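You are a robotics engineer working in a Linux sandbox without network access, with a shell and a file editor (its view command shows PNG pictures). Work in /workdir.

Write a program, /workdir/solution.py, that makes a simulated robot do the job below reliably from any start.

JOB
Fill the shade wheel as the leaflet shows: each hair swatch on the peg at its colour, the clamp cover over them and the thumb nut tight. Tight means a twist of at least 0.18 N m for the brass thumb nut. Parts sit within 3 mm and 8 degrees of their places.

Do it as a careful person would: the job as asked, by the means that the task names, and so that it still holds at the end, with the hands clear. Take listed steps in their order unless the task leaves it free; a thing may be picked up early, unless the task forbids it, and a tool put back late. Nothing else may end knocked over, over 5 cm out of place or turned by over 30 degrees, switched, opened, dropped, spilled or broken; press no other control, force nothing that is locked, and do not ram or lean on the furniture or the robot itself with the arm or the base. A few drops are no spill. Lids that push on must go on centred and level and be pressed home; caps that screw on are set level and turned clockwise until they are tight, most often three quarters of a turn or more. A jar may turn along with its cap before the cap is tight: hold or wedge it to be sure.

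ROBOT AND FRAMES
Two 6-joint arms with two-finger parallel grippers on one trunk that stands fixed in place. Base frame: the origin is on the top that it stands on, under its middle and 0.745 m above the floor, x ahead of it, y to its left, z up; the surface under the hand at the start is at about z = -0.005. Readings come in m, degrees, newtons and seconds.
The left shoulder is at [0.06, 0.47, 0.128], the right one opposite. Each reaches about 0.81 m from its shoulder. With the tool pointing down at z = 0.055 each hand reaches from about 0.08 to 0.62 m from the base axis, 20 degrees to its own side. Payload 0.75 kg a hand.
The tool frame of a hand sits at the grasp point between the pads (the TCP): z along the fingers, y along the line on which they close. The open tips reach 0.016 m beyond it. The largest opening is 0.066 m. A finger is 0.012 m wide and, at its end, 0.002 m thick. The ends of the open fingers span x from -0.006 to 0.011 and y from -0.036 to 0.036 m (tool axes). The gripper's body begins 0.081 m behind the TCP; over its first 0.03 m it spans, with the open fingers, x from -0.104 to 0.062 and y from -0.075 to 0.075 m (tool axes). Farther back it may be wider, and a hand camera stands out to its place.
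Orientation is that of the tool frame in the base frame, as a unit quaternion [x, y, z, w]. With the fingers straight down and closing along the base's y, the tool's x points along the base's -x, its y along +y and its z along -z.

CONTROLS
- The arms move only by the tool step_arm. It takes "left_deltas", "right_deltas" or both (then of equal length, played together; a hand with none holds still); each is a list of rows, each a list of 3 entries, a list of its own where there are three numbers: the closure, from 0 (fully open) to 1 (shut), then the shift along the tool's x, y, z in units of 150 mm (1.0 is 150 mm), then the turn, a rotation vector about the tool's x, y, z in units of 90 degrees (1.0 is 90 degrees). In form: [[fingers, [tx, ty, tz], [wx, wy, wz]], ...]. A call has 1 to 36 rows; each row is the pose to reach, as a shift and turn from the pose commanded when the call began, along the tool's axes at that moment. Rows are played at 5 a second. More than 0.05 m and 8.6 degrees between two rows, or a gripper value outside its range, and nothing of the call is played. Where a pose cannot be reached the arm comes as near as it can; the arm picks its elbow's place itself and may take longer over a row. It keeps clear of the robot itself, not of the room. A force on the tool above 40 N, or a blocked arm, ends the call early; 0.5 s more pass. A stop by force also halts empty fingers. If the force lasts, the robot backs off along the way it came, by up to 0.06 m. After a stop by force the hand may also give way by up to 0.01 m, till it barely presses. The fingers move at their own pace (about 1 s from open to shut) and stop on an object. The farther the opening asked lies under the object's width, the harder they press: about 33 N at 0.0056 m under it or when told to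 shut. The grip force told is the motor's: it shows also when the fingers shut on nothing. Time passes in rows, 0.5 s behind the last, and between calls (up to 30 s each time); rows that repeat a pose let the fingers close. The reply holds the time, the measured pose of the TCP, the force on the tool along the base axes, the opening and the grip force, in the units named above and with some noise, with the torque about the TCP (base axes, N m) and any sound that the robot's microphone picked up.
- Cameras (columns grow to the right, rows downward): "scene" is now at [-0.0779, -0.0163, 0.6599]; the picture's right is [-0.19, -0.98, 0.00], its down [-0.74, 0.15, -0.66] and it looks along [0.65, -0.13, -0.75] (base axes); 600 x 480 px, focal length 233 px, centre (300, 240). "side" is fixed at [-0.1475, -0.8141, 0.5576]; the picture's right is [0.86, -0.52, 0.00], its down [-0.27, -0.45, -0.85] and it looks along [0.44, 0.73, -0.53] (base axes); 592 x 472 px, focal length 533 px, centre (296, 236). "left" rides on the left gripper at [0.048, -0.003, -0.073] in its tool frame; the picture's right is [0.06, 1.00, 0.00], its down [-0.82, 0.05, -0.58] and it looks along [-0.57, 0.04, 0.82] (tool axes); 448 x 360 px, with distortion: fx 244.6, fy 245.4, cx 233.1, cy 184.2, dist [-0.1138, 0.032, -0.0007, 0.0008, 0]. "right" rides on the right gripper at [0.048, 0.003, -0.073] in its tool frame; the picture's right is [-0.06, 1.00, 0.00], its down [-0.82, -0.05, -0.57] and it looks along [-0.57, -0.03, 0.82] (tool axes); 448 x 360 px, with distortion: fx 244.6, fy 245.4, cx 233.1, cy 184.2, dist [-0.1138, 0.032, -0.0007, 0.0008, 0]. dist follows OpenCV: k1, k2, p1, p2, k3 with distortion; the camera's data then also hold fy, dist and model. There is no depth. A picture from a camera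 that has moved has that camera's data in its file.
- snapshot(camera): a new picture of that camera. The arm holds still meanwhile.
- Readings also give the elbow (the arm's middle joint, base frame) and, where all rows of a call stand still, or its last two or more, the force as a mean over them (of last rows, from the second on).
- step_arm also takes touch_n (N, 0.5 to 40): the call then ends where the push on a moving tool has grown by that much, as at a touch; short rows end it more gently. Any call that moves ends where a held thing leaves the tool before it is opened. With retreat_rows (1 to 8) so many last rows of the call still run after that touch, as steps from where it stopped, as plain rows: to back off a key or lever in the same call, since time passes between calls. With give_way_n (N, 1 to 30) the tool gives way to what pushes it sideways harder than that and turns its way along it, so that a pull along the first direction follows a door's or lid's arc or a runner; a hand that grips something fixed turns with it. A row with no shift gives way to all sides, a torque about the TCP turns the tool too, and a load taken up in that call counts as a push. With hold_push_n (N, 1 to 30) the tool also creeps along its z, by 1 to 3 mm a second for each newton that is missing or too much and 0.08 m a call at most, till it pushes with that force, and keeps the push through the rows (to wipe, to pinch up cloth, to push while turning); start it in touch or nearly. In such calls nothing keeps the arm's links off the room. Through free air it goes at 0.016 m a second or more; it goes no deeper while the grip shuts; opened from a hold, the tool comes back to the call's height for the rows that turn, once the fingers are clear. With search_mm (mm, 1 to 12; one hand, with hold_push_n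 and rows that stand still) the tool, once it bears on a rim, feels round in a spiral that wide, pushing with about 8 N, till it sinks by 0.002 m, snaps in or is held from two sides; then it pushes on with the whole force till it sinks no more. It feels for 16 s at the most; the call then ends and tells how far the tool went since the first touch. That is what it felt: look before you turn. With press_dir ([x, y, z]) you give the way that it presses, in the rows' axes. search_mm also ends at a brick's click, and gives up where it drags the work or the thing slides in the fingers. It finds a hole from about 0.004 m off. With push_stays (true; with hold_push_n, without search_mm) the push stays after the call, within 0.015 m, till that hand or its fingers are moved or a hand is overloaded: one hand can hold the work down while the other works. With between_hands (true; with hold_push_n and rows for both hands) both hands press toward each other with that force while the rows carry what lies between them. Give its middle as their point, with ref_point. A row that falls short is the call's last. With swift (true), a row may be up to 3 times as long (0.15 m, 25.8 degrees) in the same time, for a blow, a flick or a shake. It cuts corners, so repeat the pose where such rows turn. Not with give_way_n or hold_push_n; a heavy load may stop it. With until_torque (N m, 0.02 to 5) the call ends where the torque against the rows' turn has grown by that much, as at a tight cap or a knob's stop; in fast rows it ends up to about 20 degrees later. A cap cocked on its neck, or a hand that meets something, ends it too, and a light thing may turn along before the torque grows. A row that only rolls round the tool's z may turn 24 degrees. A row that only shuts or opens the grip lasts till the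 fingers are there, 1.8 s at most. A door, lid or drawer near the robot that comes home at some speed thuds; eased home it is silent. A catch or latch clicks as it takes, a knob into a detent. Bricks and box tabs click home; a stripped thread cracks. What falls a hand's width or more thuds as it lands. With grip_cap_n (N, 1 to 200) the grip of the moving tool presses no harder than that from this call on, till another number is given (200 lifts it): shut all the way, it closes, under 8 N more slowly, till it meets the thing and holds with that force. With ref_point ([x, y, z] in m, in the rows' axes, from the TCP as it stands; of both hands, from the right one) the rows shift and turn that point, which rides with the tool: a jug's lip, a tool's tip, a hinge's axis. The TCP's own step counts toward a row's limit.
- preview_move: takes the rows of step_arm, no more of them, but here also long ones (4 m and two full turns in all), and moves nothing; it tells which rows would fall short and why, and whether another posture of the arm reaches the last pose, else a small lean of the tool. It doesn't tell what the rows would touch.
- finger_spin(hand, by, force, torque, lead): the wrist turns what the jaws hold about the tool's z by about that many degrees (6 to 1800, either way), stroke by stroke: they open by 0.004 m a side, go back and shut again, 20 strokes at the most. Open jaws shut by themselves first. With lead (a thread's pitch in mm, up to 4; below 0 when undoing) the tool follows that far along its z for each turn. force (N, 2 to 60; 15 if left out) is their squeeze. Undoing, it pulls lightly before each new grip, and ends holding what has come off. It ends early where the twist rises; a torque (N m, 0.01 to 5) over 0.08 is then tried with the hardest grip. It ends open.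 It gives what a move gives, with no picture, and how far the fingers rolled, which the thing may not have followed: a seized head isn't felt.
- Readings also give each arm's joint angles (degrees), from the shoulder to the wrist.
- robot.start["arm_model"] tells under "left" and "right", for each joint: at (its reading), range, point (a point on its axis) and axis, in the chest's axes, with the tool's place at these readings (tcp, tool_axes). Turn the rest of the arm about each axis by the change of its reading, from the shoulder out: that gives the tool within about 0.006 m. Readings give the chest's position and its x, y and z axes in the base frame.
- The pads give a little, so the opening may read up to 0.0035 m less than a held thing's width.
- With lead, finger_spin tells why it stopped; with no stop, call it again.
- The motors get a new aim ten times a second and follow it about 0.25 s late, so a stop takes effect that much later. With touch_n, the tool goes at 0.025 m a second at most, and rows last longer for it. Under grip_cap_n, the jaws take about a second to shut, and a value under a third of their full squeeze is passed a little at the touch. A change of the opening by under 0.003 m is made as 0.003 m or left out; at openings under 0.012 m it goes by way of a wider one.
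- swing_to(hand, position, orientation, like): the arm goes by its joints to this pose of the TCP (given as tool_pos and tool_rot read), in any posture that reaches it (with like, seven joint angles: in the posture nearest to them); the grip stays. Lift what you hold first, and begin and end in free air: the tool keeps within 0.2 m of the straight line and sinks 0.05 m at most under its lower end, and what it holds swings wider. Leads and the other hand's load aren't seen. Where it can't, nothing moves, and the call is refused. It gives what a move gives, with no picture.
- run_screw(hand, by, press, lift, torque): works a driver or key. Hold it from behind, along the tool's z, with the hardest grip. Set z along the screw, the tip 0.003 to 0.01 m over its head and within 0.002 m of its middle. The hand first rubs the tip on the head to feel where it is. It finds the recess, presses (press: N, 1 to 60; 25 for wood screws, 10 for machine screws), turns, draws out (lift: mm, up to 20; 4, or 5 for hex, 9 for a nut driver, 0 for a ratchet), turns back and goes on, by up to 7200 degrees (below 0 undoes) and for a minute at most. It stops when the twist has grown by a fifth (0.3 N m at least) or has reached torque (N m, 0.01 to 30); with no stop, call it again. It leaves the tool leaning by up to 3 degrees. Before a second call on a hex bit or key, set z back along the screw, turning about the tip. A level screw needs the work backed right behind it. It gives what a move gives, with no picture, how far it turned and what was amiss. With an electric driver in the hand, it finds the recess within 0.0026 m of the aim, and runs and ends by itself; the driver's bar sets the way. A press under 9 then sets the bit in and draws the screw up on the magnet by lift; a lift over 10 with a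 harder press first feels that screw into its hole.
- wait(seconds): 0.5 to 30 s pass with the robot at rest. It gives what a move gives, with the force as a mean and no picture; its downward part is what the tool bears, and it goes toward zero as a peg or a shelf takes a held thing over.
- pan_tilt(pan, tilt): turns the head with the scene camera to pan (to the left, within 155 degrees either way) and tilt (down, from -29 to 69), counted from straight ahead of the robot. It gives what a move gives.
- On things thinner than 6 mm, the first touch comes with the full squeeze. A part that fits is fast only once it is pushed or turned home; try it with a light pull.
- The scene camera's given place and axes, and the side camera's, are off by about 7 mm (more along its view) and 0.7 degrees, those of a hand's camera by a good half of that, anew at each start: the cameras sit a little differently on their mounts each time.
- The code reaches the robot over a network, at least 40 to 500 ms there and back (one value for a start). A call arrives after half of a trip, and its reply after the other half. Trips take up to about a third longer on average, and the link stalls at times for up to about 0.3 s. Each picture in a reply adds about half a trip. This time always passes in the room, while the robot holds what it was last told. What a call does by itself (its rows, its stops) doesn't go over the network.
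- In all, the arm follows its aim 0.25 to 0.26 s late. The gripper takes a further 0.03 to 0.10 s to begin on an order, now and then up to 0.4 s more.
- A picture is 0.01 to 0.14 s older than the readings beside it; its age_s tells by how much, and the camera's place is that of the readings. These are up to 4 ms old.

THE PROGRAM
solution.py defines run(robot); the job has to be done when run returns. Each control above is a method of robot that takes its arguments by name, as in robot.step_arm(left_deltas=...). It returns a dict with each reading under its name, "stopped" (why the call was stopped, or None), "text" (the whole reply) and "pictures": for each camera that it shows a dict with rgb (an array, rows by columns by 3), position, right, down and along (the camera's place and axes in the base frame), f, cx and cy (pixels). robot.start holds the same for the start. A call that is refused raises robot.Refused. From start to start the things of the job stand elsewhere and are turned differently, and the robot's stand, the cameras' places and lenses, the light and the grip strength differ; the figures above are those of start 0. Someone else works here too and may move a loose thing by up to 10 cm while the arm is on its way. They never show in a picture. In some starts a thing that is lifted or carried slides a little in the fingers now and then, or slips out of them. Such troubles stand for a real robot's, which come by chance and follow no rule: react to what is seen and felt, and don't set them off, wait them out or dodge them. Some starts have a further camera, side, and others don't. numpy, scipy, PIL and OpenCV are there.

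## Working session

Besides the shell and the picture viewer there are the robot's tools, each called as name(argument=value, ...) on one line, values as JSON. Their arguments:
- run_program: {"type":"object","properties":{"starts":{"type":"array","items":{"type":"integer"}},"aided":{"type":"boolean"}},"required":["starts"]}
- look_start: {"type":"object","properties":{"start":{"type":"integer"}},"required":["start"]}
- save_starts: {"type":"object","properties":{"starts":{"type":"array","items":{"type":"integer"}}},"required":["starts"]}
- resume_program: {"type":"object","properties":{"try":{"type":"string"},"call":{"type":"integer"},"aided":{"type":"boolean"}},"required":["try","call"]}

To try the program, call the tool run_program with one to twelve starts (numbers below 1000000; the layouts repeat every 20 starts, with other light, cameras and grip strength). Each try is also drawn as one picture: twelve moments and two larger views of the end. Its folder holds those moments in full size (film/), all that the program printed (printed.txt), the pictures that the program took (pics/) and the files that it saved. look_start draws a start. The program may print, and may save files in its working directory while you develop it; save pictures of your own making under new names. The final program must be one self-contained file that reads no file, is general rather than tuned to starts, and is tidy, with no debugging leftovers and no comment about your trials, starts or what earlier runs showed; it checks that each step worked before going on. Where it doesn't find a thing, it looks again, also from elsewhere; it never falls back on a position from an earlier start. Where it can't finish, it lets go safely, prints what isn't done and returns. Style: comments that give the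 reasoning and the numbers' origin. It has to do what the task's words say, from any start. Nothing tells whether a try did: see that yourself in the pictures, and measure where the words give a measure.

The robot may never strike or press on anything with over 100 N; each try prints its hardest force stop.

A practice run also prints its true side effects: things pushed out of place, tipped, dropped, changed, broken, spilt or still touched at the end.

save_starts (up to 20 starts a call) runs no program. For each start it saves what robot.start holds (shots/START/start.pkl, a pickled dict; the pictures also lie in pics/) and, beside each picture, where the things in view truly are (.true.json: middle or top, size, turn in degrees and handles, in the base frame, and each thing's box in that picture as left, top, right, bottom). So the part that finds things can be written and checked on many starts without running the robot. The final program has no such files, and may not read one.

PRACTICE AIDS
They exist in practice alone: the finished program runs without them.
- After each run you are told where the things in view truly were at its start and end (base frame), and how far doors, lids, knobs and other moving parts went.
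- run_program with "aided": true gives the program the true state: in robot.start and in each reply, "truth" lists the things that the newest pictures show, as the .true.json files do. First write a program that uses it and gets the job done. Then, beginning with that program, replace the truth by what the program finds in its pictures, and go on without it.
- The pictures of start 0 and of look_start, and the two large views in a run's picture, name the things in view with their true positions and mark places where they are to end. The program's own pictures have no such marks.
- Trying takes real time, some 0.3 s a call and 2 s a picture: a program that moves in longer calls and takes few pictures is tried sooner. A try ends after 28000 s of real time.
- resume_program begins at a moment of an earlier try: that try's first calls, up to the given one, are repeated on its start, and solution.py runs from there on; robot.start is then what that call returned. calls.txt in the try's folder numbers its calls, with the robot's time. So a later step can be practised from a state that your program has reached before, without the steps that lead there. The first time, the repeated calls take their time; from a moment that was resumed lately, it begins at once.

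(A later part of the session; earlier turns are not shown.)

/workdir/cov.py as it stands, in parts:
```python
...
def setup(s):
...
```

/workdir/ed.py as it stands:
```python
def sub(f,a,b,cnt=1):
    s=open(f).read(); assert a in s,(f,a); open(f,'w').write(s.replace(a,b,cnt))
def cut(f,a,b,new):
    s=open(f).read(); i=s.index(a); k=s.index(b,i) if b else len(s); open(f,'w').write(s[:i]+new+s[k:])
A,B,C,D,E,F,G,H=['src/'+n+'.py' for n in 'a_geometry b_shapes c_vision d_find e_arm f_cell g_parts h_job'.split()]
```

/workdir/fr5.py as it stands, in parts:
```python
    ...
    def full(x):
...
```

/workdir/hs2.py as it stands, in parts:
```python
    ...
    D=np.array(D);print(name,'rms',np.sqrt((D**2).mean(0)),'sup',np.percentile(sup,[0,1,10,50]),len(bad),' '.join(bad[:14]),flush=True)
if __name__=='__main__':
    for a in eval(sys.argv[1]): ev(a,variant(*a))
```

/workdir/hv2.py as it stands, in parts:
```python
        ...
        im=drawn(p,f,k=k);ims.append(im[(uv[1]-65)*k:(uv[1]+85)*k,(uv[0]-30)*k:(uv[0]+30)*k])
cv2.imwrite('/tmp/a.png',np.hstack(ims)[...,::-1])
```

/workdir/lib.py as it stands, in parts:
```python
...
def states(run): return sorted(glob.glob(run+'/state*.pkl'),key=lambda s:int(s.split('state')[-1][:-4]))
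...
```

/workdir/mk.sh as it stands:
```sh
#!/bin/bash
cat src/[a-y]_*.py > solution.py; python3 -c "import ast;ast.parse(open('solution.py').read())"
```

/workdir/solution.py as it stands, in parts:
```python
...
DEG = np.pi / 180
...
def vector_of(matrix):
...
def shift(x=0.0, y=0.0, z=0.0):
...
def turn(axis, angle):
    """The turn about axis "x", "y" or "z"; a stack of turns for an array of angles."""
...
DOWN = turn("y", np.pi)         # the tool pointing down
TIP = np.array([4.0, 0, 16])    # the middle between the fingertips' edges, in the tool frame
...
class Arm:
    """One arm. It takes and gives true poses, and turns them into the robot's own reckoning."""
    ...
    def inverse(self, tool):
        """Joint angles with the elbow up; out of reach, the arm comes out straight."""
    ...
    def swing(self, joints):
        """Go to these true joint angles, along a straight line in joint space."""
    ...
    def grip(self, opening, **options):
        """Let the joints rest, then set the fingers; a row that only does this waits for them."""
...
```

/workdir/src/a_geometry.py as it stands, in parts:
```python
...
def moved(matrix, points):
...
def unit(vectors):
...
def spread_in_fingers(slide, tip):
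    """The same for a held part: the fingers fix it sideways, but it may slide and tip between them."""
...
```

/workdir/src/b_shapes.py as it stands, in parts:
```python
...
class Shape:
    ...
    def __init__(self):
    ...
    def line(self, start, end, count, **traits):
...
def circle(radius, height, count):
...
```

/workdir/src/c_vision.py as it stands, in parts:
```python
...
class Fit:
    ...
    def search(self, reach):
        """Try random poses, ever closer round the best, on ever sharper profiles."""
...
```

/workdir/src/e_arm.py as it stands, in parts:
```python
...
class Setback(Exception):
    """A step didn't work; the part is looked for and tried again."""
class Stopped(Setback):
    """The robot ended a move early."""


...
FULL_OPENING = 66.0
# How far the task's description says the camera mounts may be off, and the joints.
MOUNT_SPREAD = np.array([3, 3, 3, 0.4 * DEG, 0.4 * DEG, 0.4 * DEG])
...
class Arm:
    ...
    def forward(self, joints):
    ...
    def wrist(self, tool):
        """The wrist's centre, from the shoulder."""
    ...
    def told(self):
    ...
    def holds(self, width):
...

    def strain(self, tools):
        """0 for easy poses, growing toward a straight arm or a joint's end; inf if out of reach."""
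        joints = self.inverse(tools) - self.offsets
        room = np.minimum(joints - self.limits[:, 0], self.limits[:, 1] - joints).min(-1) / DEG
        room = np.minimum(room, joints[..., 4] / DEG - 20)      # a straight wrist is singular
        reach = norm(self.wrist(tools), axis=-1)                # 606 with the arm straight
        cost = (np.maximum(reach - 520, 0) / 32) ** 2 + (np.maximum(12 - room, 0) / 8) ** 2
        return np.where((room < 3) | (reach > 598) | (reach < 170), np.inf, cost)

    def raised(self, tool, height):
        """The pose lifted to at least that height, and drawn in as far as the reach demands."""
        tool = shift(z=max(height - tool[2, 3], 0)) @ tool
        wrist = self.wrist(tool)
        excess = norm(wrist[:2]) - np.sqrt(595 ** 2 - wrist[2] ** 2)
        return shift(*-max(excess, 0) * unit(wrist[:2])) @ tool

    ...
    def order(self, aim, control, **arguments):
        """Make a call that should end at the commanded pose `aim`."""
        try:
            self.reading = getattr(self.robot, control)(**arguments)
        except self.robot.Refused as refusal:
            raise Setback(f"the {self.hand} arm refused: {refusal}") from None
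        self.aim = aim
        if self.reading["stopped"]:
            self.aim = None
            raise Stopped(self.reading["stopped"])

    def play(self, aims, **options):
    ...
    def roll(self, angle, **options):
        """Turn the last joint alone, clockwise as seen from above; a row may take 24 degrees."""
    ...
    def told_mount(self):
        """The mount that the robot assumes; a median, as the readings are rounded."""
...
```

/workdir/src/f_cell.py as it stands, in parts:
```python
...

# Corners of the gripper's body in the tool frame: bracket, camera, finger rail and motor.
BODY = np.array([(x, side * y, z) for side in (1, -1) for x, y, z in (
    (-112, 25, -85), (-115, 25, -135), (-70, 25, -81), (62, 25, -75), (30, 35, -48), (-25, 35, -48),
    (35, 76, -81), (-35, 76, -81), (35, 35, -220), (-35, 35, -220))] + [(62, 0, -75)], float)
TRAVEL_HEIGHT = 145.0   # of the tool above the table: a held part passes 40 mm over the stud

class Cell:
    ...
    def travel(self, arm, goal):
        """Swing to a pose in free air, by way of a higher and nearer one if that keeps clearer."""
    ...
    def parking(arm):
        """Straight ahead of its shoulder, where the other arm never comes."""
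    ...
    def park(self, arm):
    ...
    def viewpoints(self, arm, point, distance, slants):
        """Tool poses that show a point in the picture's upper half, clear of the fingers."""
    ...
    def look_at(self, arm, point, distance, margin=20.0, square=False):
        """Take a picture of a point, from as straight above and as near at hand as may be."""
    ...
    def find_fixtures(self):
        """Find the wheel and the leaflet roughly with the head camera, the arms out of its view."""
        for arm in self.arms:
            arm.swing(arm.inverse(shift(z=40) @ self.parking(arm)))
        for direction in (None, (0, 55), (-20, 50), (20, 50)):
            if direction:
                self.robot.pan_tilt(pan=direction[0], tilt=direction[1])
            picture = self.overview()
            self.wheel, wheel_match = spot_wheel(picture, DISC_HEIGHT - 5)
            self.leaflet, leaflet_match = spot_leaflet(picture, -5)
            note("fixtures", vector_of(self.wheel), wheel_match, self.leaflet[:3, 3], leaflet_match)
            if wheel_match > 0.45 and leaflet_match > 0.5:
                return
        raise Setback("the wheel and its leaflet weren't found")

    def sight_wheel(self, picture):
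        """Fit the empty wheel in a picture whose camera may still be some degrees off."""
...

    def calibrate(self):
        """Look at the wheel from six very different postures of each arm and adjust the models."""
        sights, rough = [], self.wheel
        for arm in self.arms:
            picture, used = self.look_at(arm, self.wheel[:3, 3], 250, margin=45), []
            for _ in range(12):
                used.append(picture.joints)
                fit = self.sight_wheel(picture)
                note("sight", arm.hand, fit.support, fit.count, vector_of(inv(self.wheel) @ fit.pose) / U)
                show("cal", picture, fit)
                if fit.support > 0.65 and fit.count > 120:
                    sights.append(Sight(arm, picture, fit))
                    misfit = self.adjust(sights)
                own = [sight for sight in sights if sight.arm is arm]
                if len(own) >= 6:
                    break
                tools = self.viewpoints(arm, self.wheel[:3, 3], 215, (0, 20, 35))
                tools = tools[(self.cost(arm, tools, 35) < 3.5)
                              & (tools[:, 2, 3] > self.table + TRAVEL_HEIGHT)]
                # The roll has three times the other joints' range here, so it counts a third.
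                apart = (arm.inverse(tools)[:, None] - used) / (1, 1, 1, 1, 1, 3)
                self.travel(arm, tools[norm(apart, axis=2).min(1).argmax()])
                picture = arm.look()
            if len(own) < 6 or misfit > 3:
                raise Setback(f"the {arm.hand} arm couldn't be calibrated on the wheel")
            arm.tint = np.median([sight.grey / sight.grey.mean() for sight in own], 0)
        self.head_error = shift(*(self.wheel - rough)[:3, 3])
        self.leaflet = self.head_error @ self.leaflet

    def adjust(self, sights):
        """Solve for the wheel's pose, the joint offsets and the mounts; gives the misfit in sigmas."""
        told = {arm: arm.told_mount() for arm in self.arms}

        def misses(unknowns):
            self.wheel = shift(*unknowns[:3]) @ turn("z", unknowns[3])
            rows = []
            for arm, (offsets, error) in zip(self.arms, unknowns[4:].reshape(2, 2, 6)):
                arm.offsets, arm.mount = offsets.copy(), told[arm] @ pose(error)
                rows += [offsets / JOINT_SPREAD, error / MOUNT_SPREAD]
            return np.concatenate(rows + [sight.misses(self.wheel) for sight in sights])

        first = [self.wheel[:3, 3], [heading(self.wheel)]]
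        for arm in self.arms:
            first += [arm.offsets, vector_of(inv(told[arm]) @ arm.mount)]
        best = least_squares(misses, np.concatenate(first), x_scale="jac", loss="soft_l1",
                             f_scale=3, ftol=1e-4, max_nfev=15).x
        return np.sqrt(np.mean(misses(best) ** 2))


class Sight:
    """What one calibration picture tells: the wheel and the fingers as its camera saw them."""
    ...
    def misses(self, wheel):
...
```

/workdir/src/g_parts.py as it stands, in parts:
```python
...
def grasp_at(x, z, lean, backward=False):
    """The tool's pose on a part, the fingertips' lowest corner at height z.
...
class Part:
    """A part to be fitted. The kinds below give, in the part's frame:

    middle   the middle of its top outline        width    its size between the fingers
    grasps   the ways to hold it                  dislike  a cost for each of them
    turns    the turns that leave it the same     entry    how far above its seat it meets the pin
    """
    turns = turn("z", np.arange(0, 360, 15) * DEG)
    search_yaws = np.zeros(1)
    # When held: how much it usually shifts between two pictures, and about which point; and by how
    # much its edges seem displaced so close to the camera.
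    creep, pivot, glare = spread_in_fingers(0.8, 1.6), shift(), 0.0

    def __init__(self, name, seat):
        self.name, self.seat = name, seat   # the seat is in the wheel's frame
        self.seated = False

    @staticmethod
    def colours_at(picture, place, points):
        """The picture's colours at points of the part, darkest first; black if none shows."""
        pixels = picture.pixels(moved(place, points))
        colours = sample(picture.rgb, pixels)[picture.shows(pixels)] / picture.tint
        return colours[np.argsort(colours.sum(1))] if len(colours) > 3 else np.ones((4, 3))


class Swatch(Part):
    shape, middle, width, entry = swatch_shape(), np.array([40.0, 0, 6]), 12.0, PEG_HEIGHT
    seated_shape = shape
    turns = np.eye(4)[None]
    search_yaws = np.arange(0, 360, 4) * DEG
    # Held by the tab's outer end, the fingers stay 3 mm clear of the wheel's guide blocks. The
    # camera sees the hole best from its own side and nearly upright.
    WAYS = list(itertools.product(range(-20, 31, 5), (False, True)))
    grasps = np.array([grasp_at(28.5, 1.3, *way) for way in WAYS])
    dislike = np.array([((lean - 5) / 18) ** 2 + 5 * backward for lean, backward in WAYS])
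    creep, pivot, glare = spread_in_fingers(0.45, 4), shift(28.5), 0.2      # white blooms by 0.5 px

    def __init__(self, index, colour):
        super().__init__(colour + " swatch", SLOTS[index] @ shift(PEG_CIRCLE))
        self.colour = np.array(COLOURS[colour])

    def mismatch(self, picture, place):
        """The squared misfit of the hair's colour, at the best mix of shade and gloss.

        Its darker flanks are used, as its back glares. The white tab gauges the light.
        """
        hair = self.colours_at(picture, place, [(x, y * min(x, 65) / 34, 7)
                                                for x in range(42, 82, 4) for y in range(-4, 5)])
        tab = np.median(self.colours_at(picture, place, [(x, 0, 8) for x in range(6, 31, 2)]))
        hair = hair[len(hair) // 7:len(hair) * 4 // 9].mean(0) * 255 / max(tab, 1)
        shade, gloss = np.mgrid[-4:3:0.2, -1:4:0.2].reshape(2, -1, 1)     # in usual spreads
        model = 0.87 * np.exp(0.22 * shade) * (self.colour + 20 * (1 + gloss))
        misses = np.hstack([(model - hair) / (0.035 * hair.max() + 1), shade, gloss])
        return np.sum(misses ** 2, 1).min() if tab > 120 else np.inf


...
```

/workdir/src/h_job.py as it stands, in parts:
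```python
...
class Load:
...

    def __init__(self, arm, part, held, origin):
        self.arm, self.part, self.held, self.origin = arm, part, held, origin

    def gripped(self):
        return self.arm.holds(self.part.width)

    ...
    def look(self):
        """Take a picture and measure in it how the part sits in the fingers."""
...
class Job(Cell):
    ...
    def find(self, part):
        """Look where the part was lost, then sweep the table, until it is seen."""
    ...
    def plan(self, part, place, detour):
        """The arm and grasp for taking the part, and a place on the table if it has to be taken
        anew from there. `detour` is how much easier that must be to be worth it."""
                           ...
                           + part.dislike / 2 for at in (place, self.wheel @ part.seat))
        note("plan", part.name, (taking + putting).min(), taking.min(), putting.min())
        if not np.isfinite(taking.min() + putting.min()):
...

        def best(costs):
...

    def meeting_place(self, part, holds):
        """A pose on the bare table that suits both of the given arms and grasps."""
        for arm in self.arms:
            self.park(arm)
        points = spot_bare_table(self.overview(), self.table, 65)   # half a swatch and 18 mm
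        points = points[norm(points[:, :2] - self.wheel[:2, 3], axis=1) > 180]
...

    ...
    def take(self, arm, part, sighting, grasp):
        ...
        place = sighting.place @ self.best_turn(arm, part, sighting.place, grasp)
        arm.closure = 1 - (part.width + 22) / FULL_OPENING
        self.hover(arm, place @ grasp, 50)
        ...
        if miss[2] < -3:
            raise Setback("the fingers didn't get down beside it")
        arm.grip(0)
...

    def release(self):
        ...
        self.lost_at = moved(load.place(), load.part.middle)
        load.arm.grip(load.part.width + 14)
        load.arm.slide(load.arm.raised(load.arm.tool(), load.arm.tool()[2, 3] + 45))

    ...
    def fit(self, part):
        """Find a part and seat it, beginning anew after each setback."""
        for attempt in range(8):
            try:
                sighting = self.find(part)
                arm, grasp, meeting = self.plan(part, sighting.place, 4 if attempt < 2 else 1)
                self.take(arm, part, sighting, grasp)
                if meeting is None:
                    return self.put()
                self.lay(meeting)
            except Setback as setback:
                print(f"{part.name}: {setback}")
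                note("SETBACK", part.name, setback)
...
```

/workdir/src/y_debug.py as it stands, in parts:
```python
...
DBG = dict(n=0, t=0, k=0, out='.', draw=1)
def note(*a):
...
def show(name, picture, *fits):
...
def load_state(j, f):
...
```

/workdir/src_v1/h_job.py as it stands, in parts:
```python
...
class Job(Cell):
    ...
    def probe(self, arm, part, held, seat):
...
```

run_program(starts=[32])

```text
start 32: the program ran to its end; ended at 7 s after 13 calls; force stops 0; side effects: none; picture: runs/022_start32/film.png
truly, at the start (base frame, m): shade wheel stand middle [0.323, 0.03, 0.032], turned -105.0 degrees; red hair swatch middle [0.21, -0.171, 0.01], turned -12.0 degrees; orange hair swatch middle [0.179, -0.318, 0.01], turned -12.0 degrees; yellow hair swatch middle [0.285, 0.355, 0.01], turned -12.0 degrees; green hair swatch middle [0.168, -0.367, 0.01], turned -12.0 degrees; teal hair swatch middle [0.316, 0.502, 0.01], turned -12.0 degrees; blue hair swatch middle [0.264, 0.257, 0.01], turned -12.0 degrees; purple hair swatch middle [0.199, -0.22, 0.01], turned -12.0 degrees; pink hair swatch middle [0.295, 0.404, 0.01], turned -12.0 degrees; white hair swatch middle [0.22, -0.122, 0.01], turned -12.0 degrees; grey hair swatch middle [0.189, -0.269, 0.01], turned -12.0 degrees; brown hair swatch middle [0.305, 0.453, 0.01], turned -12.0 degrees; black hair swatch middle [0.274, 0.306, 0.01], turned -12.0 degrees; clamp cover middle [0.383, 0.278, 0.007], turned -24.0 degrees; brass thumb nut middle [0.309, -0.171, 0.007], turned -126.0 degrees; green parts board middle [0.246, -0.256, 0.0], turned -102.0 degrees
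truly, at the end (base frame, m): shade wheel stand middle [0.323, 0.03, 0.032], turned -105.0 degrees; red hair swatch middle [0.21, -0.171, 0.01], turned -12.0 degrees; orange hair swatch middle [0.179, -0.318, 0.01], turned -12.0 degrees; yellow hair swatch middle [0.285, 0.355, 0.01], turned -12.0 degrees; green hair swatch middle [0.168, -0.367, 0.01], turned -12.0 degrees; teal hair swatch middle [0.316, 0.502, 0.01], turned -12.0 degrees; blue hair swatch middle [0.264, 0.257, 0.01], turned -12.0 degrees; purple hair swatch middle [0.199, -0.22, 0.01], turned -12.0 degrees; pink hair swatch middle [0.295, 0.404, 0.01], turned -12.0 degrees; white hair swatch middle [0.22, -0.122, 0.01], turned -12.0 degrees; grey hair swatch middle [0.189, -0.269, 0.01], turned -12.0 degrees; brown hair swatch middle [0.305, 0.453, 0.01], turned -12.0 degrees; black hair swatch middle [0.274, 0.306, 0.01], turned -12.0 degrees; clamp cover middle [0.383, 0.278, 0.007], turned -24.0 degrees; brass thumb nut middle [0.309, -0.171, 0.007], turned -126.0 degrees; green parts board middle [0.246, -0.256, 0.0], turned -102.0 degrees
es the last pose from here)", 'pictures': {}}
False -20 right hand would fall short: row 3, 4, 5, 6, 7 (row 3: the arm would meet the robot's body; short by 0.009 m and 0.0 degrees; no clear posture reaches the last pose from here)
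False 0 right hand would fall short: row 3, 4, 5, 6, 7 (row 3: the arm would meet the robot's body; short by 0.009 m and 0.0 degrees; no clear posture reaches the last pose from here)
False 10 right hand would fall short: row 3, 4, 5, 6, 7 (row 3: the arm would meet the robot's body; short by 0.009 m and 0.0 degrees; no clear posture reaches the last pose from here)
False 20 right hand would fall short: row 3, 4, 5, 6, 7 (row 3: the arm would meet the robot's body; short by 0.008 m and 0.0 degrees; no clear posture reaches the last pose from here)
False 30 right hand would fall short: row 3, 4, 5, 6, 7 (row 3: the arm would meet the robot's body; short by 0.007 m and 0.0 degrees; no clear posture reaches the last pose from here; it does with the tool turned by [-25.0, 5.0, 15.0] degrees about the base axes)
False 40 right hand would fall short: row 3, 4, 5, 6, 7 (row 3: the arm would meet the robot's body; short by 0.007 m and 0.0 degrees; no clear posture reaches the last pose from here; it does with the tool turned by [-11.0, 2.0, 10.0] degrees about the base axes)
True -20 right hand would fall short: row 3, 4, 5, 6, 7 (row 3: the arm would meet the robot's body; short by 0.009 m and 0.0 degrees; no clear posture reaches the last pose from here)
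True 0 right hand would fall short: row 3, 4, 5, 6, 7 (row 3: the arm would meet the robot's body; short by 0.009 m and 0.0 degrees; no clear posture reaches the last pose from here)
True 10 right hand would fall short: row 3, 4, 5, 6, 7 (row 3: the arm would meet the robot's body; short by 0.008 m and 0.0 degrees; no clear posture reaches the last pose from here)
True 20 right hand would fall short: row 3, 4, 5, 6, 7 (row 3: the arm would meet the robot's body; short by 0.006 m and 0.0 degrees; no clear posture reaches the last pose from here)
True 30 right hand would fall short: row 3, 4, 5, 6, 7 (row 3: the arm would meet the robot's body; short by 0.006 m and 0.0 degrees; no clear posture reaches the last pose from here)
True 40 right hand would fall short: row 3, 4, 5, 6, 7 (row 3: the arm would meet the robot's body; short by 0.006 m and 0.0 degrees; no clear posture reaches the last pose from here; it does with the tool turned by [-22.0, 5.0, 19.0] degrees about the base axes)
```

```bash
cd /workdir && cat > x_probe.py <<'E'

def run(robot):
    arm = Arm(robot, "right")
    arm.swing(arm.inverse(shift(280, -300, 200) @ DOWN))
    rng = np.random.default_rng(0); out = []
    for opening in (66, 26):
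        arm.grip(opening)
        for n in range(300):
            lean = rng.uniform(0, 40) * (n % 3 > 0)
            R = turn("z", rng.uniform(-30, 100) * DEG); R = R @ turn("y", lean * DEG) @ inv(R) @ turn("z", rng.uniform(-110, 190) * DEG) @ DOWN @ shift(*-TIP)
            if n % 2:
                a = rng.uniform(-20, 80) * DEG; r = rng.uniform(90, 200)
                end = np.r_[arm.shoulder[:2] + r * np.array([np.cos(a), np.sin(a)]), 0]; start = end + 200 * Z
            else:
                a = rng.uniform(-20, 80) * DEG; d = np.array([np.cos(a), np.sin(a), 0])
                end = np.r_[arm.shoulder[:2], rng.uniform(0, 70)] + 70 * d; start = end + 200 * d
            aims = [shift(*p) @ R for p in np.linspace(start, end, 21)]
            steps = [vector_of(inv(arm.aim) @ a) for a in aims]
            rows = [[arm.closure, (s[:3] / 150).tolist(), (s[3:] / (90 * DEG)).tolist()] for s in steps]
            try: r = robot.preview_move(right_deltas=rows)
            except robot.Refused as e: continue
            out.append((opening, aims, dict(r)))
    pickle.dump(out, open("probe.pkl", "wb"))
E
cat src/[a-y]_*.py x_probe.py > solution.py
```

```text
(no output)
```

run_program(starts=[32])

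```text
start 32: the program ran to its end; ended at 248 s after 605 calls; force stops 0; side effects: none; picture: runs/023_start32/film.png
truly, at the start (base frame, m): shade wheel stand middle [0.323, 0.03, 0.032], turned -105.0 degrees; red hair swatch middle [0.21, -0.171, 0.01], turned -12.0 degrees; orange hair swatch middle [0.179, -0.318, 0.01], turned -12.0 degrees; yellow hair swatch middle [0.285, 0.355, 0.01], turned -12.0 degrees; green hair swatch middle [0.168, -0.367, 0.01], turned -12.0 degrees; teal hair swatch middle [0.316, 0.502, 0.01], turned -12.0 degrees; blue hair swatch middle [0.264, 0.257, 0.01], turned -12.0 degrees; purple hair swatch middle [0.199, -0.22, 0.01], turned -12.0 degrees; pink hair swatch middle [0.295, 0.404, 0.01], turned -12.0 degrees; white hair swatch middle [0.22, -0.122, 0.01], turned -12.0 degrees; grey hair swatch middle [0.189, -0.269, 0.01], turned -12.0 degrees; brown hair swatch middle [0.305, 0.453, 0.01], turned -12.0 degrees; black hair swatch middle [0.274, 0.306, 0.01], turned -12.0 degrees; clamp cover middle [0.383, 0.278, 0.007], turned -24.0 degrees; brass thumb nut middle [0.309, -0.171, 0.007], turned -126.0 degrees; green parts board middle [0.246, -0.256, 0.0], turned -102.0 degrees
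truly, at the end (base frame, m): shade wheel stand middle [0.323, 0.03, 0.032], turned -105.0 degrees; red hair swatch middle [0.21, -0.171, 0.01], turned -12.0 degrees; orange hair swatch middle [0.179, -0.318, 0.01], turned -12.0 degrees; yellow hair swatch middle [0.285, 0.355, 0.01], turned -12.0 degrees; green hair swatch middle [0.168, -0.367, 0.01], turned -12.0 degrees; teal hair swatch middle [0.316, 0.502, 0.01], turned -12.0 degrees; blue hair swatch middle [0.264, 0.257, 0.01], turned -12.0 degrees; purple hair swatch middle [0.199, -0.22, 0.01], turned -12.0 degrees; pink hair swatch middle [0.295, 0.404, 0.01], turned -12.0 degrees; white hair swatch middle [0.22, -0.122, 0.01], turned -12.0 degrees; grey hair swatch middle [0.189, -0.269, 0.01], turned -12.0 degrees; brown hair swatch middle [0.305, 0.453, 0.01], turned -12.0 degrees; black hair swatch middle [0.274, 0.306, 0.01], turned -12.0 degrees; clamp cover middle [0.383, 0.278, 0.007], turned -24.0 degrees; brass thumb nut middle [0.309, -0.171, 0.007], turned -126.0 degrees; green parts board middle [0.246, -0.256, 0.0], turned -102.0 degrees
```

```bash
cd /workdir && ./mk.sh; python3 - <<'E'
import pickle,re,collections
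o=pickle.load(open('runs/023_start32/probe.pkl','rb'));print(len(o),o[0][2].keys())
c=collections.Counter(re.sub(r'-?[\d.]+,? ?','',x[2]['text']) for x in o)
for k,v in c.most_common(): print(v,k)
print([x[2] for x in o if 'fall' not in x[2]['text']][:1],[x[2] for x in o if 'fall' in x[2]['text']][:1])
E
```

```text
600 dict_keys(['stopped', 'text', 'right hand would fall short', 'pictures'])
377 right hand would fall short: row (row : the arm would meet the robot's body; short by m and degrees; no clear posture reaches the last pose from here)
134 every row is in reach
59 right hand would fall short: row (row : the arm would meet the robot's body; short by m and degrees; no clear posture reaches the last pose from here; it does with the tool turned by [] degrees about the base axes)
16 right hand would fall short: row (row : joint at its end (is at the shoulder); short by m and degrees; no clear posture reaches the last pose from here)
7 right hand would fall short: row (row : joint at its end (is at the shoulder); short by m and degrees; no clear posture reaches the last pose from here; it does with the tool turned by [] degrees about the base axes)
4 right hand would fall short: row (row : joint at its end (is at the shoulder); short by m and degrees; another posture of the arm reaches the last pose)
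3 right hand would fall short: row (row : the arm would meet the robot's body; short by m and degrees; another posture of the arm reaches the last pose)
[{'stopped': None, 'text': 'every row is in reach', 'every row is in reach': '', 'pictures': {}}] [{'stopped': None, 'text': "right hand would fall short: row 12, 13, 14, 15, 16, 17, 18, 19, 20, 21 (row 12: the arm would meet the robot's body; short by 0.005 m and 0.0 degrees; no clear posture reaches the last pose from here)", 'right hand would fall short': "row 12, 13, 14, 15, 16, 17, 18, 19, 20, 21 (row 12: the arm would meet the robot's body; short by 0.005 m and 0.0 degrees; no clear posture reaches the last pose from here)", 'pictures': {}}]
```

```bash
cd /workdir && cat > pb.py <<'E'
from lib import *
import re
o=pickle.load(open('runs/023_start32/probe.pkl','rb'))
Bd=[];free=[]
for op,aims,r in o:
    m=re.search(r"\(row (\d+): the arm would meet the robot's body; short by ([\d.]+) m and ([\d.]+)",r['text'])
    if m and int(m[1])>1 and float(m[2])<.012:
        d=unit((aims[0]-aims[1])[:3,3]);Bd.append((op,shift(*d*1000*float(m[2]))@aims[int(m[1])-1]))
    elif 'every' in r['text']: free.append((op,aims[-1]))
S=np.array([60,-470,0])
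def tips(op): return np.array([(x,s*(op/2+3),16) for x in(-1,9) for s in(1,-1)])
if __name__=='__main__':
    print(len(Bd))
    im=np.full((900,1500,3),255,np.uint8)
    for op,T in Bd:
        p=moved(T,tips(op))-S;p=p[np.argmin(np.maximum(p[:,0],p[:,1]))]
        c=(255,0,0) if op>40 else (0,0,255)
        if p[2]<60: cv2.circle(im,(int(100+3*p[0]),int(620-3*p[1])),3,c,-1)
        cv2.circle(im,(int(800+3*max(p[:2])),int(620-3*p[2])),3,c,-1)
    for k in range(-50,201,50):
        for x0 in(100,800):
            cv2.line(im,(x0+3*k,0),(x0+3*k,900),(200,200,200));cv2.putText(im,str(k),(x0+3*k,890),0,.5,(0,0,0))
        cv2.line(im,(0,620-3*k),(1500,620-3*k),(200,200,200));cv2.putText(im,str(k),(0,620-3*k),0,.5,(0,0,0))
    cv2.imwrite('/tmp/a.png',cv2.resize(im,None,fx=.75,fy=.75,interpolation=cv2.INTER_AREA))
E
python3 pb.py
```

```text
385
```

View /tmp/a.png

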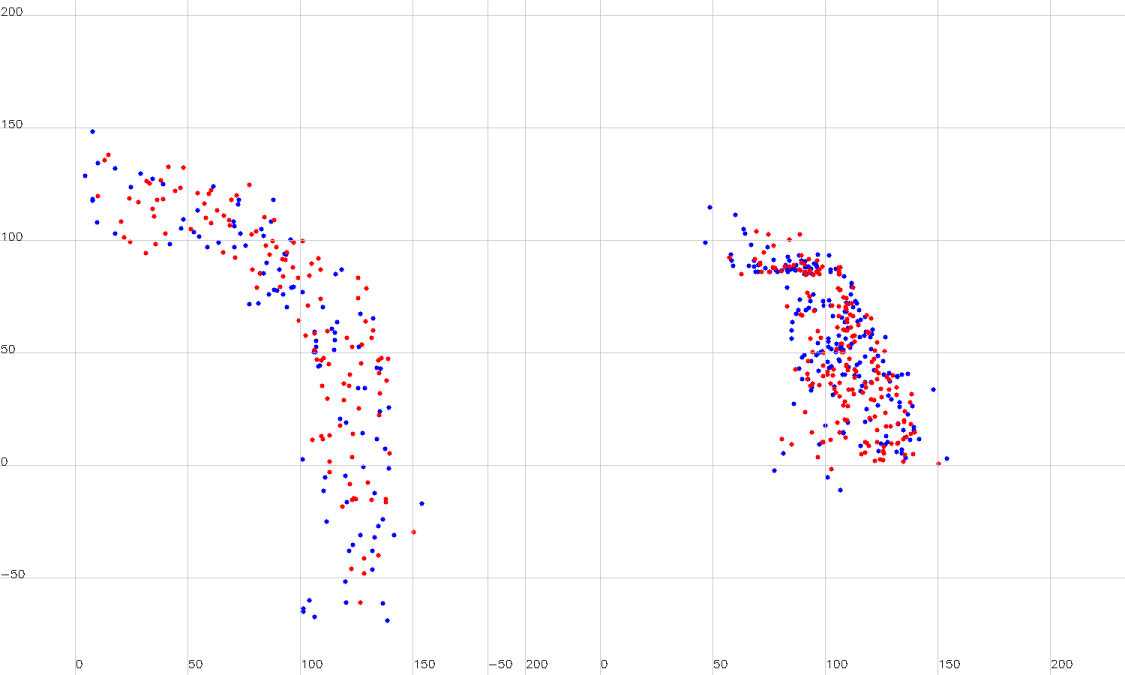

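```bash
cd /workdir && cat > pb2.py <<'E'
from pb import *
T=np.array([t for _,t in Bd]);OP=np.array([o for o,_ in Bd])
def dist(p,R,Z0,shape):
    x,y,z=np.moveaxis(p-S,-1,0)
    if shape=='cyl': r=np.hypot(x,y)-R[0]
    else: r=np.max([abs(x)-R[0],abs(y)-R[1],(abs(x)+abs(y))/2**.5-R[2]],0)
    h=z-Z0;return np.hypot(np.maximum(r,0),np.maximum(h,0))+np.minimum(np.maximum(r,h),0)
def model(v,shape,kind,ret=False):
    R,Z0,m=v[:3],v[3],v[4]
    if kind=='mesh':
        pts=[]
        for op in OP:
            q=[np.linspace((xa,s*(op/2+ya),za),(xb,s*(op/2+yb),zb),12) for s in(1,-1) for (xa,ya,za),(xb,yb,zb) in(((v[5],v[6],16),(v[7],v[8],-48)),((v[9],v[6],16),(v[10],v[8],-48)))]
            pts.append(np.vstack(q+[BODY]))
        pts=np.array(pts)
        d=dist(pts@T[:,:3,:3].transpose(0,2,1)+T[:,None,:3,3],R,Z0,shape)-m
    if ret: return d
    return d.min(1)
for shape in('cyl','oct'):
    v0=np.array([100,100,100,72,15,9,2,30,20,-1,-27.])
    f=least_squares(lambda v:np.r_[model(v,shape,'mesh'),.05*(v-v0)],v0,loss='soft_l1');r=model(f.x,shape,'mesh')
    print(shape,f.x,np.percentile(r,[0,2,10,50,90,98,100]))
    print(np.bincount(model(f.x,shape,'mesh',1).argmin(1)))
E
python3 pb2.py
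```

```text
cyl [126.94 100.00 100.00  97.95 -11.23   8.25   0.69  22.16  27.06  -1.82 -22.39] [-15.81 -10.27  -5.65  -0.04   3.28   5.42  12.59]
[41  7  3  4  5  5  3 17  9  5  2 10 25  1  3  4  6  4  1  3  4  4  4  8 51  6  4  8  7  5  6  6  4  2  0 11 18  3  2  3  4  5  4  2  6  4  5 14  0  0  0  0  6  1  0  0  0  0  1  0  1  1 13  4]
oct [122.57 111.92 128.24  98.82 -12.20   7.86   0.60  23.43  26.04  -1.86 -27.18] [-10.45  -4.01  -2.45  -0.05   3.17   9.15  14.80]
[38  4  7  4  3  4  8  9 12  5  4 12 26  0  3  8  3  3  1  8  3  4  2  8 53  3  8  5  5  7  6  8  3  2  1 12 22  0  3  4  5  0  4  3  5  4  5 20  0  0  0  1  6  0  0  0  0  0  1  0  1  1  8]
```

```bash
cd /workdir && cat > pb3.py <<'E'
from pb import *
im=np.full((760,1500,3),255,np.uint8)
for op,T in Bd:
    p=moved(T,tips(op))-S;p=p[np.argmin(np.hypot(p[:,0],p[:,1]))];r=np.hypot(*p[:2]);a=np.arctan2(p[1],p[0])/DEG
    c=cv2.applyColorMap(np.uint8([[np.clip((a+30)*2.1,0,255)]]),cv2.COLORMAP_JET)[0,0].tolist()
    cv2.circle(im,(int(5*(r-50)),int(650-5*p[2])),4,c,-1 if T[2,2]<-.99 else 1)
    c=cv2.applyColorMap(np.uint8([[np.clip(p[2]*3,0,255)]]),cv2.COLORMAP_JET)[0,0].tolist()
    if p[2]<83: cv2.circle(im,(int(800+3.2*p[0]),int(500-3.2*p[1])),4,c,-1 if T[2,2]<-.99 else 1)
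for k in range(0,161,20):
    cv2.line(im,(5*(k-50),0),(5*(k-50),900),(200,200,200));cv2.putText(im,str(k),(5*(k-50),750),0,.5,(0,0,0))
    cv2.line(im,(0,650-5*k),(600,650-5*k),(200,200,200));cv2.putText(im,str(k),(0,650-5*k),0,.5,(0,0,0))
    x=int(800+3.2*k);y=int(500-3.2*k);cv2.line(im,(x,0),(x,900),(200,200,200));cv2.putText(im,str(k),(x,750),0,.5,(0,0,0));cv2.line(im,(750,y),(1400,y),(200,200,200));cv2.putText(im,str(k),(750,y),0,.5,(0,0,0))
cv2.imwrite('/tmp/a.png',cv2.resize(im[:,:1380],None,fx=.85,fy=.85,interpolation=cv2.INTER_AREA))
E
python3 pb3.py
```

```text
(no output)
```

View /tmp/a.png

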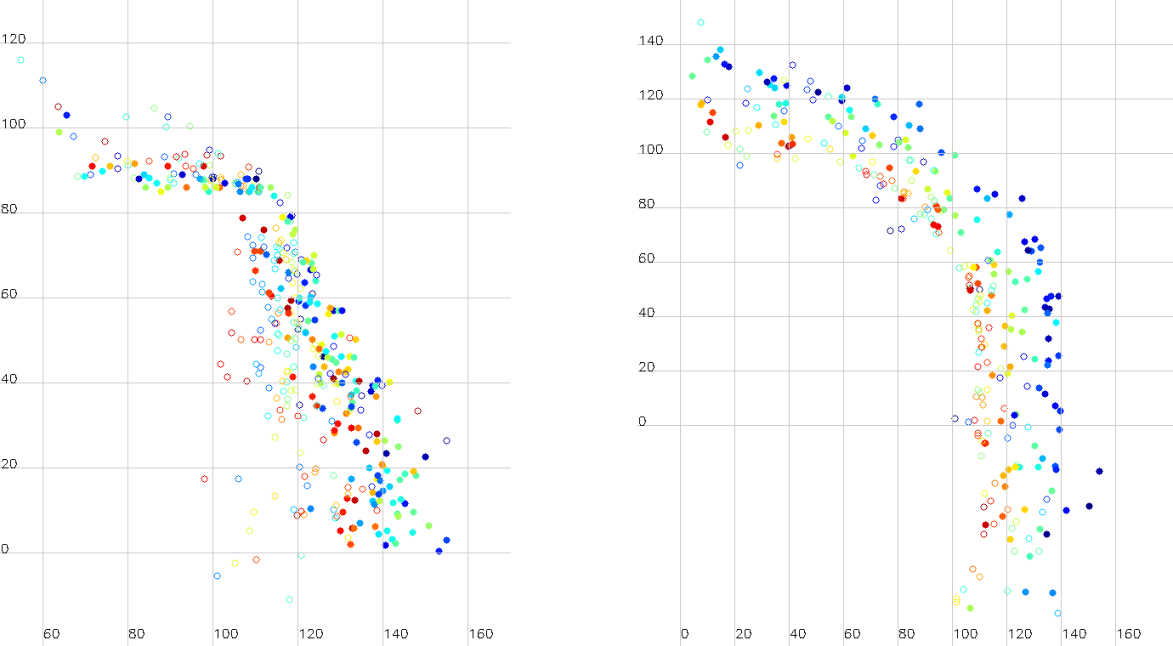

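```bash
cd /workdir && cat > pb2.py <<'E'
from pb import *
T=np.array([t for _,t in Bd]);OP=np.array([o for o,_ in Bd])
def dist(p,R,Z0,oct=0):
    x,y,z=np.moveaxis(p-S,-1,0)
    r=np.hypot(x,y)-R[0] if not oct else np.max([abs(x)-R[0],abs(y)-R[1],(abs(x)+abs(y))/2**.5-R[2]],0)
    return np.maximum(r,z-Z0)
def model(v,oct):
    a=np.array([[(x,s*y,z) for s in(1,-1) for x in xs] for xs,y,z in(((-1,9),2,16),(v[4:6],v[6],-26),(v[7:9],v[9],-50),(v[10:12],v[12],-81))])
    a=np.concatenate([a,(a+np.roll(a[:,[0,1,3,2]],1,1)[:,[0,1,3,2]])/2],1)
    a=np.linspace(a[:-1],a[1:],6).reshape(-1,3)
    pts=a[None]+(OP[:,None]/2*np.sign(a[:,1].round(3))*np.clip((a[:,2]+81)/31,0,1))[...,None]*Y
    return dist(pts@T[:,:3,:3].transpose(0,2,1)+T[:,None,:3,3],v[:3],v[3],oct).min(1)
for oct in(0,1):
    v0=np.array([114,105,115,86,-17,17,20,-25,30,20,-35,35,70.])
    f=least_squares(lambda v:np.r_[model(v,oct),.1*(v-v0)],v0,loss='soft_l1');r=model(f.x,oct)
    print(f.x,np.percentile(r,[0,2,10,50,90,98,100]))
for i in np.argsort(-r)[:8]: print(r[i].round(1),OP[i],moved(T[i],TIP)-S,T[i][:3,0],T[i][:3,2])
E
python3 pb2.py; python3 - <<'E'
import os
os.chdir('/workdir')
from lib import *
for run in sorted(glob.glob('runs/02[01]_start*')):
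    s=states(run)
    if not s: continue
    r=R();r.start=pickle.load(open('shots/0/start.pkl','rb'));j=Job(r);load_state(j,s[0])
    print(run,[ (a.forward(a.inverse(shift(170,.8*a.shoulder[1],25)@DOWN)-a.offsets)[:3,3]-(170,.8*a.shoulder[1],25)).round() for a in j.arms])
E
```

```text
[113.79 105.00 115.00  85.84 -18.33  20.22  22.23 -21.76  25.92  26.31 -56.47  47.23  44.15] [-14.99  -9.83  -6.07   0.16   3.30   6.10  14.71]
[108.67  97.43 114.44  86.74 -19.53  16.95  20.94 -25.85  26.96  26.75 -58.00  41.62  32.41] [-10.36  -5.49  -2.33  -0.10   3.15   9.20  17.39]
17.4 66 [ 95.19  -8.73 105.00] [-0.33 -0.94 -0.01] [-0.16  0.06 -0.99]
12.3 66 [79.85 60.67 99.00] [ 0.50 -0.86 -0.00] [-0.00  0.00 -1.00]
12.0 66 [ 42.77 127.12  57.60] [ 0.13 -0.99 -0.00] [-0.00  0.00 -1.00]
10.9 66 [ 41.25 132.88  59.31] [ 0.27 -0.96 -0.00] [-0.00  0.00 -1.00]
10.7 66 [95.39  5.32 99.00] [ 0.63 -0.78 -0.02] [-0.09 -0.05 -0.99]
10.5 26 [ 26.34 145.80  23.88] [ 0.36 -0.93 -0.00] [-0.00  0.00 -1.00]
10.1 66 [ 32.46 151.60  41.00] [ 0.53 -0.85 -0.00] [-0.00  0.00 -1.00]
9.6 66 [ 84.02  32.02 106.00] [-0.25  0.96 -0.13] [-0.22 -0.19 -0.96]
runs/020_start24 [array([3.00, 2.00, 1.00]), array([ 5.00, -3.00, -0.00])]
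runs/020_start27 [array([ 4.00, -3.00, -2.00]), array([-0.00, -7.00,  1.00])]
runs/020_start31 [array([-4.00, -2.00,  1.00]), array([-3.00,  4.00,  1.00])]
runs/020_start36 [array([-5.00, -7.00,  0.00]), array([ 3.00,  3.00, -1.00])]
runs/021_start26 [array([-6.00,  6.00,  0.00]), array([2.00, 8.00, 1.00])]
runs/021_start30 [array([-2.00,  4.00, -0.00]), array([ 5.00, 11.00,  1.00])]
runs/021_start32 [array([-6.00,  2.00,  0.00]), array([-9.00,  1.00, -1.00])]
runs/021_start33 [array([ 3.00, -8.00,  1.00]), array([ 1.00, -4.00, -1.00])]
```

```bash
cd /workdir && python3 - <<'E'
from ed import *
# body model moves to the arm section
s=open(F).read();i=s.index("# Corners of the gripper's body");k=s.index("TRAVEL_HEIGHT =")
open(F,'w').write(s[:i]+s[k:])
sub(E,"# How far the task's description says","""# Corners of the gripper in the tool frame: its body (bracket, camera, finger rail, motor), and
# the half-open fingers, which widen from the tips up.
BODY = np.array([(x, side * y, z) for side in (1, -1) for x, y, z in (
    (-112, 25, -85), (-115, 25, -135), (-70, 25, -81), (62, 25, -75), (62, 0, -75), (30, 35, -48),
    (-25, 35, -48), (35, 76, -81), (-35, 76, -81), (35, 35, -220), (-35, 35, -220))], float)
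JAWS = np.array([(x, side * y, z) for side in (1, -1) for back, front, y, z in (
    (-1, 9, 20, 16), (-10, 13, 29, -5), (-19, 17, 38, -26), (-26, 27, 44, -50)) for x in (back, front)])
# How far the task's description says""")
cut(E,"    def strain(self, tools):","    def raised(",'''    def foot_gap(self, tools):
        """How far the gripper stays outside the zone that the robot keeps free round the arm's own
        base and turret. Their sizes were probed with preview_move."""
        points = np.vstack([BODY, JAWS]) @ np.swapaxes(tools[..., :3, :3], -1, -2) + tools[..., None, :3, 3]
        radius, height = norm((points - self.shoulder)[..., :2], axis=-1), points[..., 2]
        return np.minimum(np.maximum(radius - 118, height - 88),
                          np.maximum(radius - 70, height - 170)).min(-1)

    def strain(self, tools):
        """0 for easy poses, growing toward a straight arm, a joint's end or the arm's own base;
        inf if out of reach."""
        joints = self.inverse(tools) - self.offsets
        room = np.minimum(joints - self.limits[:, 0], self.limits[:, 1] - joints).min(-1) / DEG
        room = np.minimum(room, joints[..., 4] / DEG - 20)      # a straight wrist is singular
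        reach = norm(self.wrist(tools), axis=-1)                # 606 with the arm straight
        gap = self.foot_gap(self.forward(joints))
        cost = np.sum(np.maximum([(reach - 520) / 32, (12 - room) / 8, (14 - gap) / 4], 0) ** 2, 0)
        return np.where((room < 3) | (reach > 598) | (reach < 170) | (gap < 0), np.inf, cost)

''')
sub(E,'''            raise Setback(f"the {self.hand} arm refused: {refusal}") from None
        self.aim = aim
        if self.reading["stopped"]:
            self.aim = None
            raise Stopped(self.reading["stopped"])
''','''            # Whichever control was refused, the next move begins with the other one.
            self.aim = self.told() if control == "swing_to" and self.aim is None else None
            raise Setback(f"the {self.hand} arm refused: {refusal}") from None
        self.aim = aim
        if self.reading["stopped"] or norm((aim - self.told())[:3, 3]) > 35:    # twice the worst sag
            self.aim = None
            raise Stopped(self.reading["stopped"] or f"the {self.hand} arm fell short")
''')
# hair grasps
cut(G,"    WAYS = list(","    creep, pivot, glare = spread_in_fingers(0.45",'''    # Where the tab lies too near an arm's base, the swatch is first moved out by its hair, with the
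    # camera looking back along it.
    WAYS = ([(28.5, lean, backward) for lean in range(-20, 31, 5) for backward in (False, True)]
            + [(69, lean, True) for lean in range(-25, 1, 5)])
    grasps = np.array([grasp_at(x, 1.3, *way) for x, *way in WAYS])
    dislike = np.array([((lean - 5) / 18) ** 2 + 5 * backward for _, lean, backward in WAYS])
    fit_for_seat = np.array([x < 33 for x, *_ in WAYS])
''')
sub(G,'''    def mismatch(self, picture, place):
        """The squared misfit of the hair''','''    def width_in(self, grasp):
        return self.width if moved(grasp, TIP)[0] < 33 else 19.5

    def mismatch(self, picture, place):
        """The squared misfit of the hair''')
sub(G,"    search_yaws = np.zeros(1)\n","    search_yaws = np.zeros(1)\n    fit_for_seat = True     # which grasps also serve to set it onto the wheel\n")
sub(G,'''    @staticmethod
    def colours_at''','''    def width_in(self, _grasp):
        return self.width

    def shun(self, grasp):
        """Make a grasp that failed, and those within about 12 degrees of it, less welcome."""
        apart = norm((self.grasps - grasp) * (1, 1, 1, 0.02), axis=(1, 2))
        self.dislike = self.dislike + 2 * (apart < 0.3)

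    @staticmethod
    def colours_at''')
sub(H,'''    def __init__(self, arm, part, held, origin):
        self.arm, self.part, self.held, self.origin = arm, part, held, origin
''','''    def __init__(self, arm, part, held, origin):
        self.arm, self.part, self.held, self.origin = arm, part, held, origin
        self.width = part.width_in(inv(held))
''')
sub(G,"if moved(grasp, TIP)[0] < 33 else","if moved(grasp, TIP)[0] < 45 else")
sub(H,"self.arm.holds(self.part.width)","self.arm.holds(self.width)")
sub(H,"load.part.width + 14","load.width + 14")
sub(H,"(part.width + 22)","(part.width_in(grasp) + 20)")
sub(H,'''        note("plan", part.name''','''        putting = np.where(part.fit_for_seat, putting, np.inf)
        note("plan", part.name''')
sub(H,'''        for attempt in range(8):
            try:
                sighting = self.find(part)
                arm, grasp, meeting = self.plan(part, sighting.place, 4 if attempt < 2 else 1)
                self.take(arm, part, sighting, grasp)
''','''        for attempt in range(8):
            try:
                sighting = self.find(part)
                arm, grasp, meeting = self.plan(part, sighting.place, 4 if attempt < 2 else 1)
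                try:
                    self.take(arm, part, sighting, grasp)
                except Stopped:
                    part.shun(grasp)
                    raise
''')
sub(H,'''raise Setback("the fingers didn't get down beside it")''','''raise Stopped("the fingers didn't get down beside it")''')
sub(E,'"""The robot ended a move early."""','"""A move ended short of its aim."""')
# calibration that survives a moved wheel
sub(F,'''        for arm in self.arms:
            arm.swing(arm.inverse(shift(z=40) @ self.parking(arm)))
        for direction''','''        for direction''')
cut(F,"    def calibrate(self):","    def adjust(",'''    def calibrate(self):
        """Calibrate both arms on the wheel, and begin anew if it was moved in the meantime."""
        for arm in self.arms:
            arm.swing(arm.inverse(shift(z=40) @ self.parking(arm)))
        self.find_fixtures()
        for _ in range(4):
            sights, before = [], self.wheel
            worked = all(self.calibrate_arm(arm, sights) for arm in self.arms)
            measured = self.wheel
            for arm in self.arms:
                self.park(arm)
            self.find_fixtures()
            if worked and norm((self.wheel - before)[:3, 3]) < 7:   # two of the head camera's pixels
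                self.head_error = shift(*(measured - self.wheel)[:3, 3])
                self.wheel, self.leaflet = measured, self.head_error @ self.leaflet
                return
            for arm in self.arms:
                arm.offsets, arm.mount = np.zeros(6), arm.told_mount()
        raise Setback("the arms couldn't be calibrated on the wheel")

    def calibrate_arm(self, arm, sights):
        """Look at the wheel from six very different postures; tells whether all sights agree."""
        picture, used, greys = self.look_at(arm, self.wheel[:3, 3], 250, margin=45), [], []
        for _ in range(12):
            used.append(picture.joints)
            fit = self.sight_wheel(picture)
            note("sight", arm.hand, fit.support, fit.count, vector_of(inv(self.wheel) @ fit.pose) / U)
            show("cal", picture, fit)
            if fit.support > 0.65 and fit.count > 120:
                sights.append(Sight(arm, picture, fit))
                greys.append(sights[-1].grey / sights[-1].grey.mean())
                if self.adjust(sights) > 3:
                    break
            if len(greys) == 6:
                arm.tint = np.median(greys, 0)
                return True
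            tools = self.viewpoints(arm, self.wheel[:3, 3], 215, (0, 20, 35, 45))
            tools = tools[tools[:, 2, 3] > self.table + TRAVEL_HEIGHT]
            costs = self.cost(arm, tools, 35)
            tools = tools[costs <= costs.min() + 3.5]
            # The roll has three times the other joints' range here, so it counts a third.
            apart = (arm.inverse(tools)[:, None] - used) / (1, 1, 1, 1, 1, 3)
            self.travel(arm, tools[norm(apart, axis=2).min(1).argmax()])
            picture = arm.look()
        return False

''')
sub(F,"215, (0, 20, 35, 45))","215, (0, 20, 35))")
sub(F,"        return np.sqrt(np.mean(misses(best) ** 2))","        note('misfit', np.sqrt(np.mean(misses(best) ** 2)))\n        return np.sqrt(np.mean(misses(best) ** 2))")
E
./mk.sh; cat > pl.py <<'E'
from cov import *
rng=np.random.default_rng(1);DBG['out']='/tmp'
for s in (6,12,16,4,9,10):
    r,j,T=setup(s);j.wheel=j.wheel@turn('z',(T['shade wheel stand']['yaw']+90)*DEG);j.meeting_place=lambda *a:1
    for p in j.parts[:12]:
        t=T[p.name.replace(' ',' hair ')];o=[]
        for d in(0,-10,-20):
            pl=shift(*np.array(t['centre'])*1000-4*Z)@turn('z',t['yaw']*DEG)@shift(-40.3)
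            sh=min(j.arms,key=lambda a:norm(a.shoulder-pl[:3,3])).shoulder
            pl=shift(*d*unit((pl[:3,3]-sh)[:2]))@pl
            try:
                a,g,m=j.plan(p,pl,4);o.append((a.hand[0],p.WAYS[np.argmin(norm(p.grasps-g,axis=(1,2)))],m,round(a.foot_gap(pl@g))))
            except Setback: o.append(('-','-',0,-99))
        if min(x[3] for x in o)<15: print(s,p.name,o)
E
python3 pl.py
```

```text
6 orange swatch [('r', (28.5, 0, False), None, 19), ('r', (28.5, 0, False), None, 16), ('r', (28.5, 10, False), None, 13)]
6 green swatch [('r', (28.5, 25, False), None, 15), ('r', (28.5, 30, False), None, 9), ('r', (69, -15, True), 1, 15)]
6 grey swatch [('r', (28.5, -20, False), None, 23), ('r', (28.5, -20, False), None, 13), ('r', (28.5, 5, False), 1, 22)]
12 orange swatch [('r', (28.5, 10, False), None, 23), ('r', (28.5, 10, False), None, 16), ('r', (28.5, 20, False), None, 12)]
12 green swatch [('r', (69, -20, True), 1, 15), ('r', (69, -25, True), 1, 12), ('r', (69, -25, True), 1, 5)]
16 orange swatch [('r', (28.5, 5, False), None, 19), ('r', (28.5, 10, False), None, 16), ('r', (28.5, 15, False), None, 12)]
16 teal swatch [('l', (28.5, 0, False), None, 14), ('l', (28.5, 0, False), None, 12), ('l', (28.5, 10, False), 1, 14)]
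16 grey swatch [('r', (28.5, 0, False), None, 14), ('r', (28.5, 0, False), None, 14), ('r', (28.5, 5, False), 1, 15)]
9 green swatch [('r', (28.5, 5, False), 1, 17), ('r', (28.5, 5, False), 1, 13), ('r', (28.5, 10, False), 1, 13)]
10 orange swatch [('r', (28.5, 5, False), 1, 13), ('r', (28.5, 5, False), 1, 13), ('r', (28.5, 5, False), 1, 13)]
10 green swatch [('r', (28.5, 5, False), 1, 13), ('r', (28.5, 5, False), 1, 13), ('r', (28.5, 15, False), 1, 18)]
10 teal swatch [('l', (28.5, 5, False), 1, 14), ('l', (28.5, 5, False), 1, 13), ('l', (28.5, 5, False), 1, 13)]
10 brown swatch [('l', (28.5, 5, False), None, 17), ('l', (28.5, 5, False), None, 13), ('l', (28.5, 5, False), None, 13)]
```

```bash
cd /workdir && cat > pb4.py <<'E'
from pb import *
from cov import setup
r,j,_=setup(12);a=j.arms[1]
T=np.array([t for o,t in Bd if o<40]);print('gap at boundary',np.percentile(a.foot_gap(T),[0,10,50,90,98,100]))
T=np.array([t for o,t in Bd+free]);p=(BODY@T[:,:3,:3].transpose(0,2,1)+T[:,None,:3,3]-S).reshape(-1,3)
for z in range(90,230,20): print(z,np.sort(np.hypot(*p[abs(p[:,2]-z-10)<10,:2].T))[:4])
pl=shift(128.6,-358.6,6)@turn('z',-12*DEG)
for b in(True,False): print([round(a.foot_gap(pl@grasp_at(69,1.3,l,b))) for l in range(-30,31,10)])
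E
python3 pb4.py
```

```text
gap at boundary [-40.14 -13.55  -4.87  -0.96   1.30   4.42]
90 [48.28 52.76 67.04 68.34]
110 [29.91 33.67 45.50 45.79]
130 [27.76 41.17 42.63 46.35]
150 [ 8.95 26.84 31.27 31.39]
170 [14.60 24.24 24.41 25.86]
190 [19.54 22.19 26.25 30.19]
210 [ 8.45 27.25 35.16 39.94]
[24, 15, 6, -3, -11, -17, -22]
[-19, -13, -6, 2, 11, 21, 25]
```

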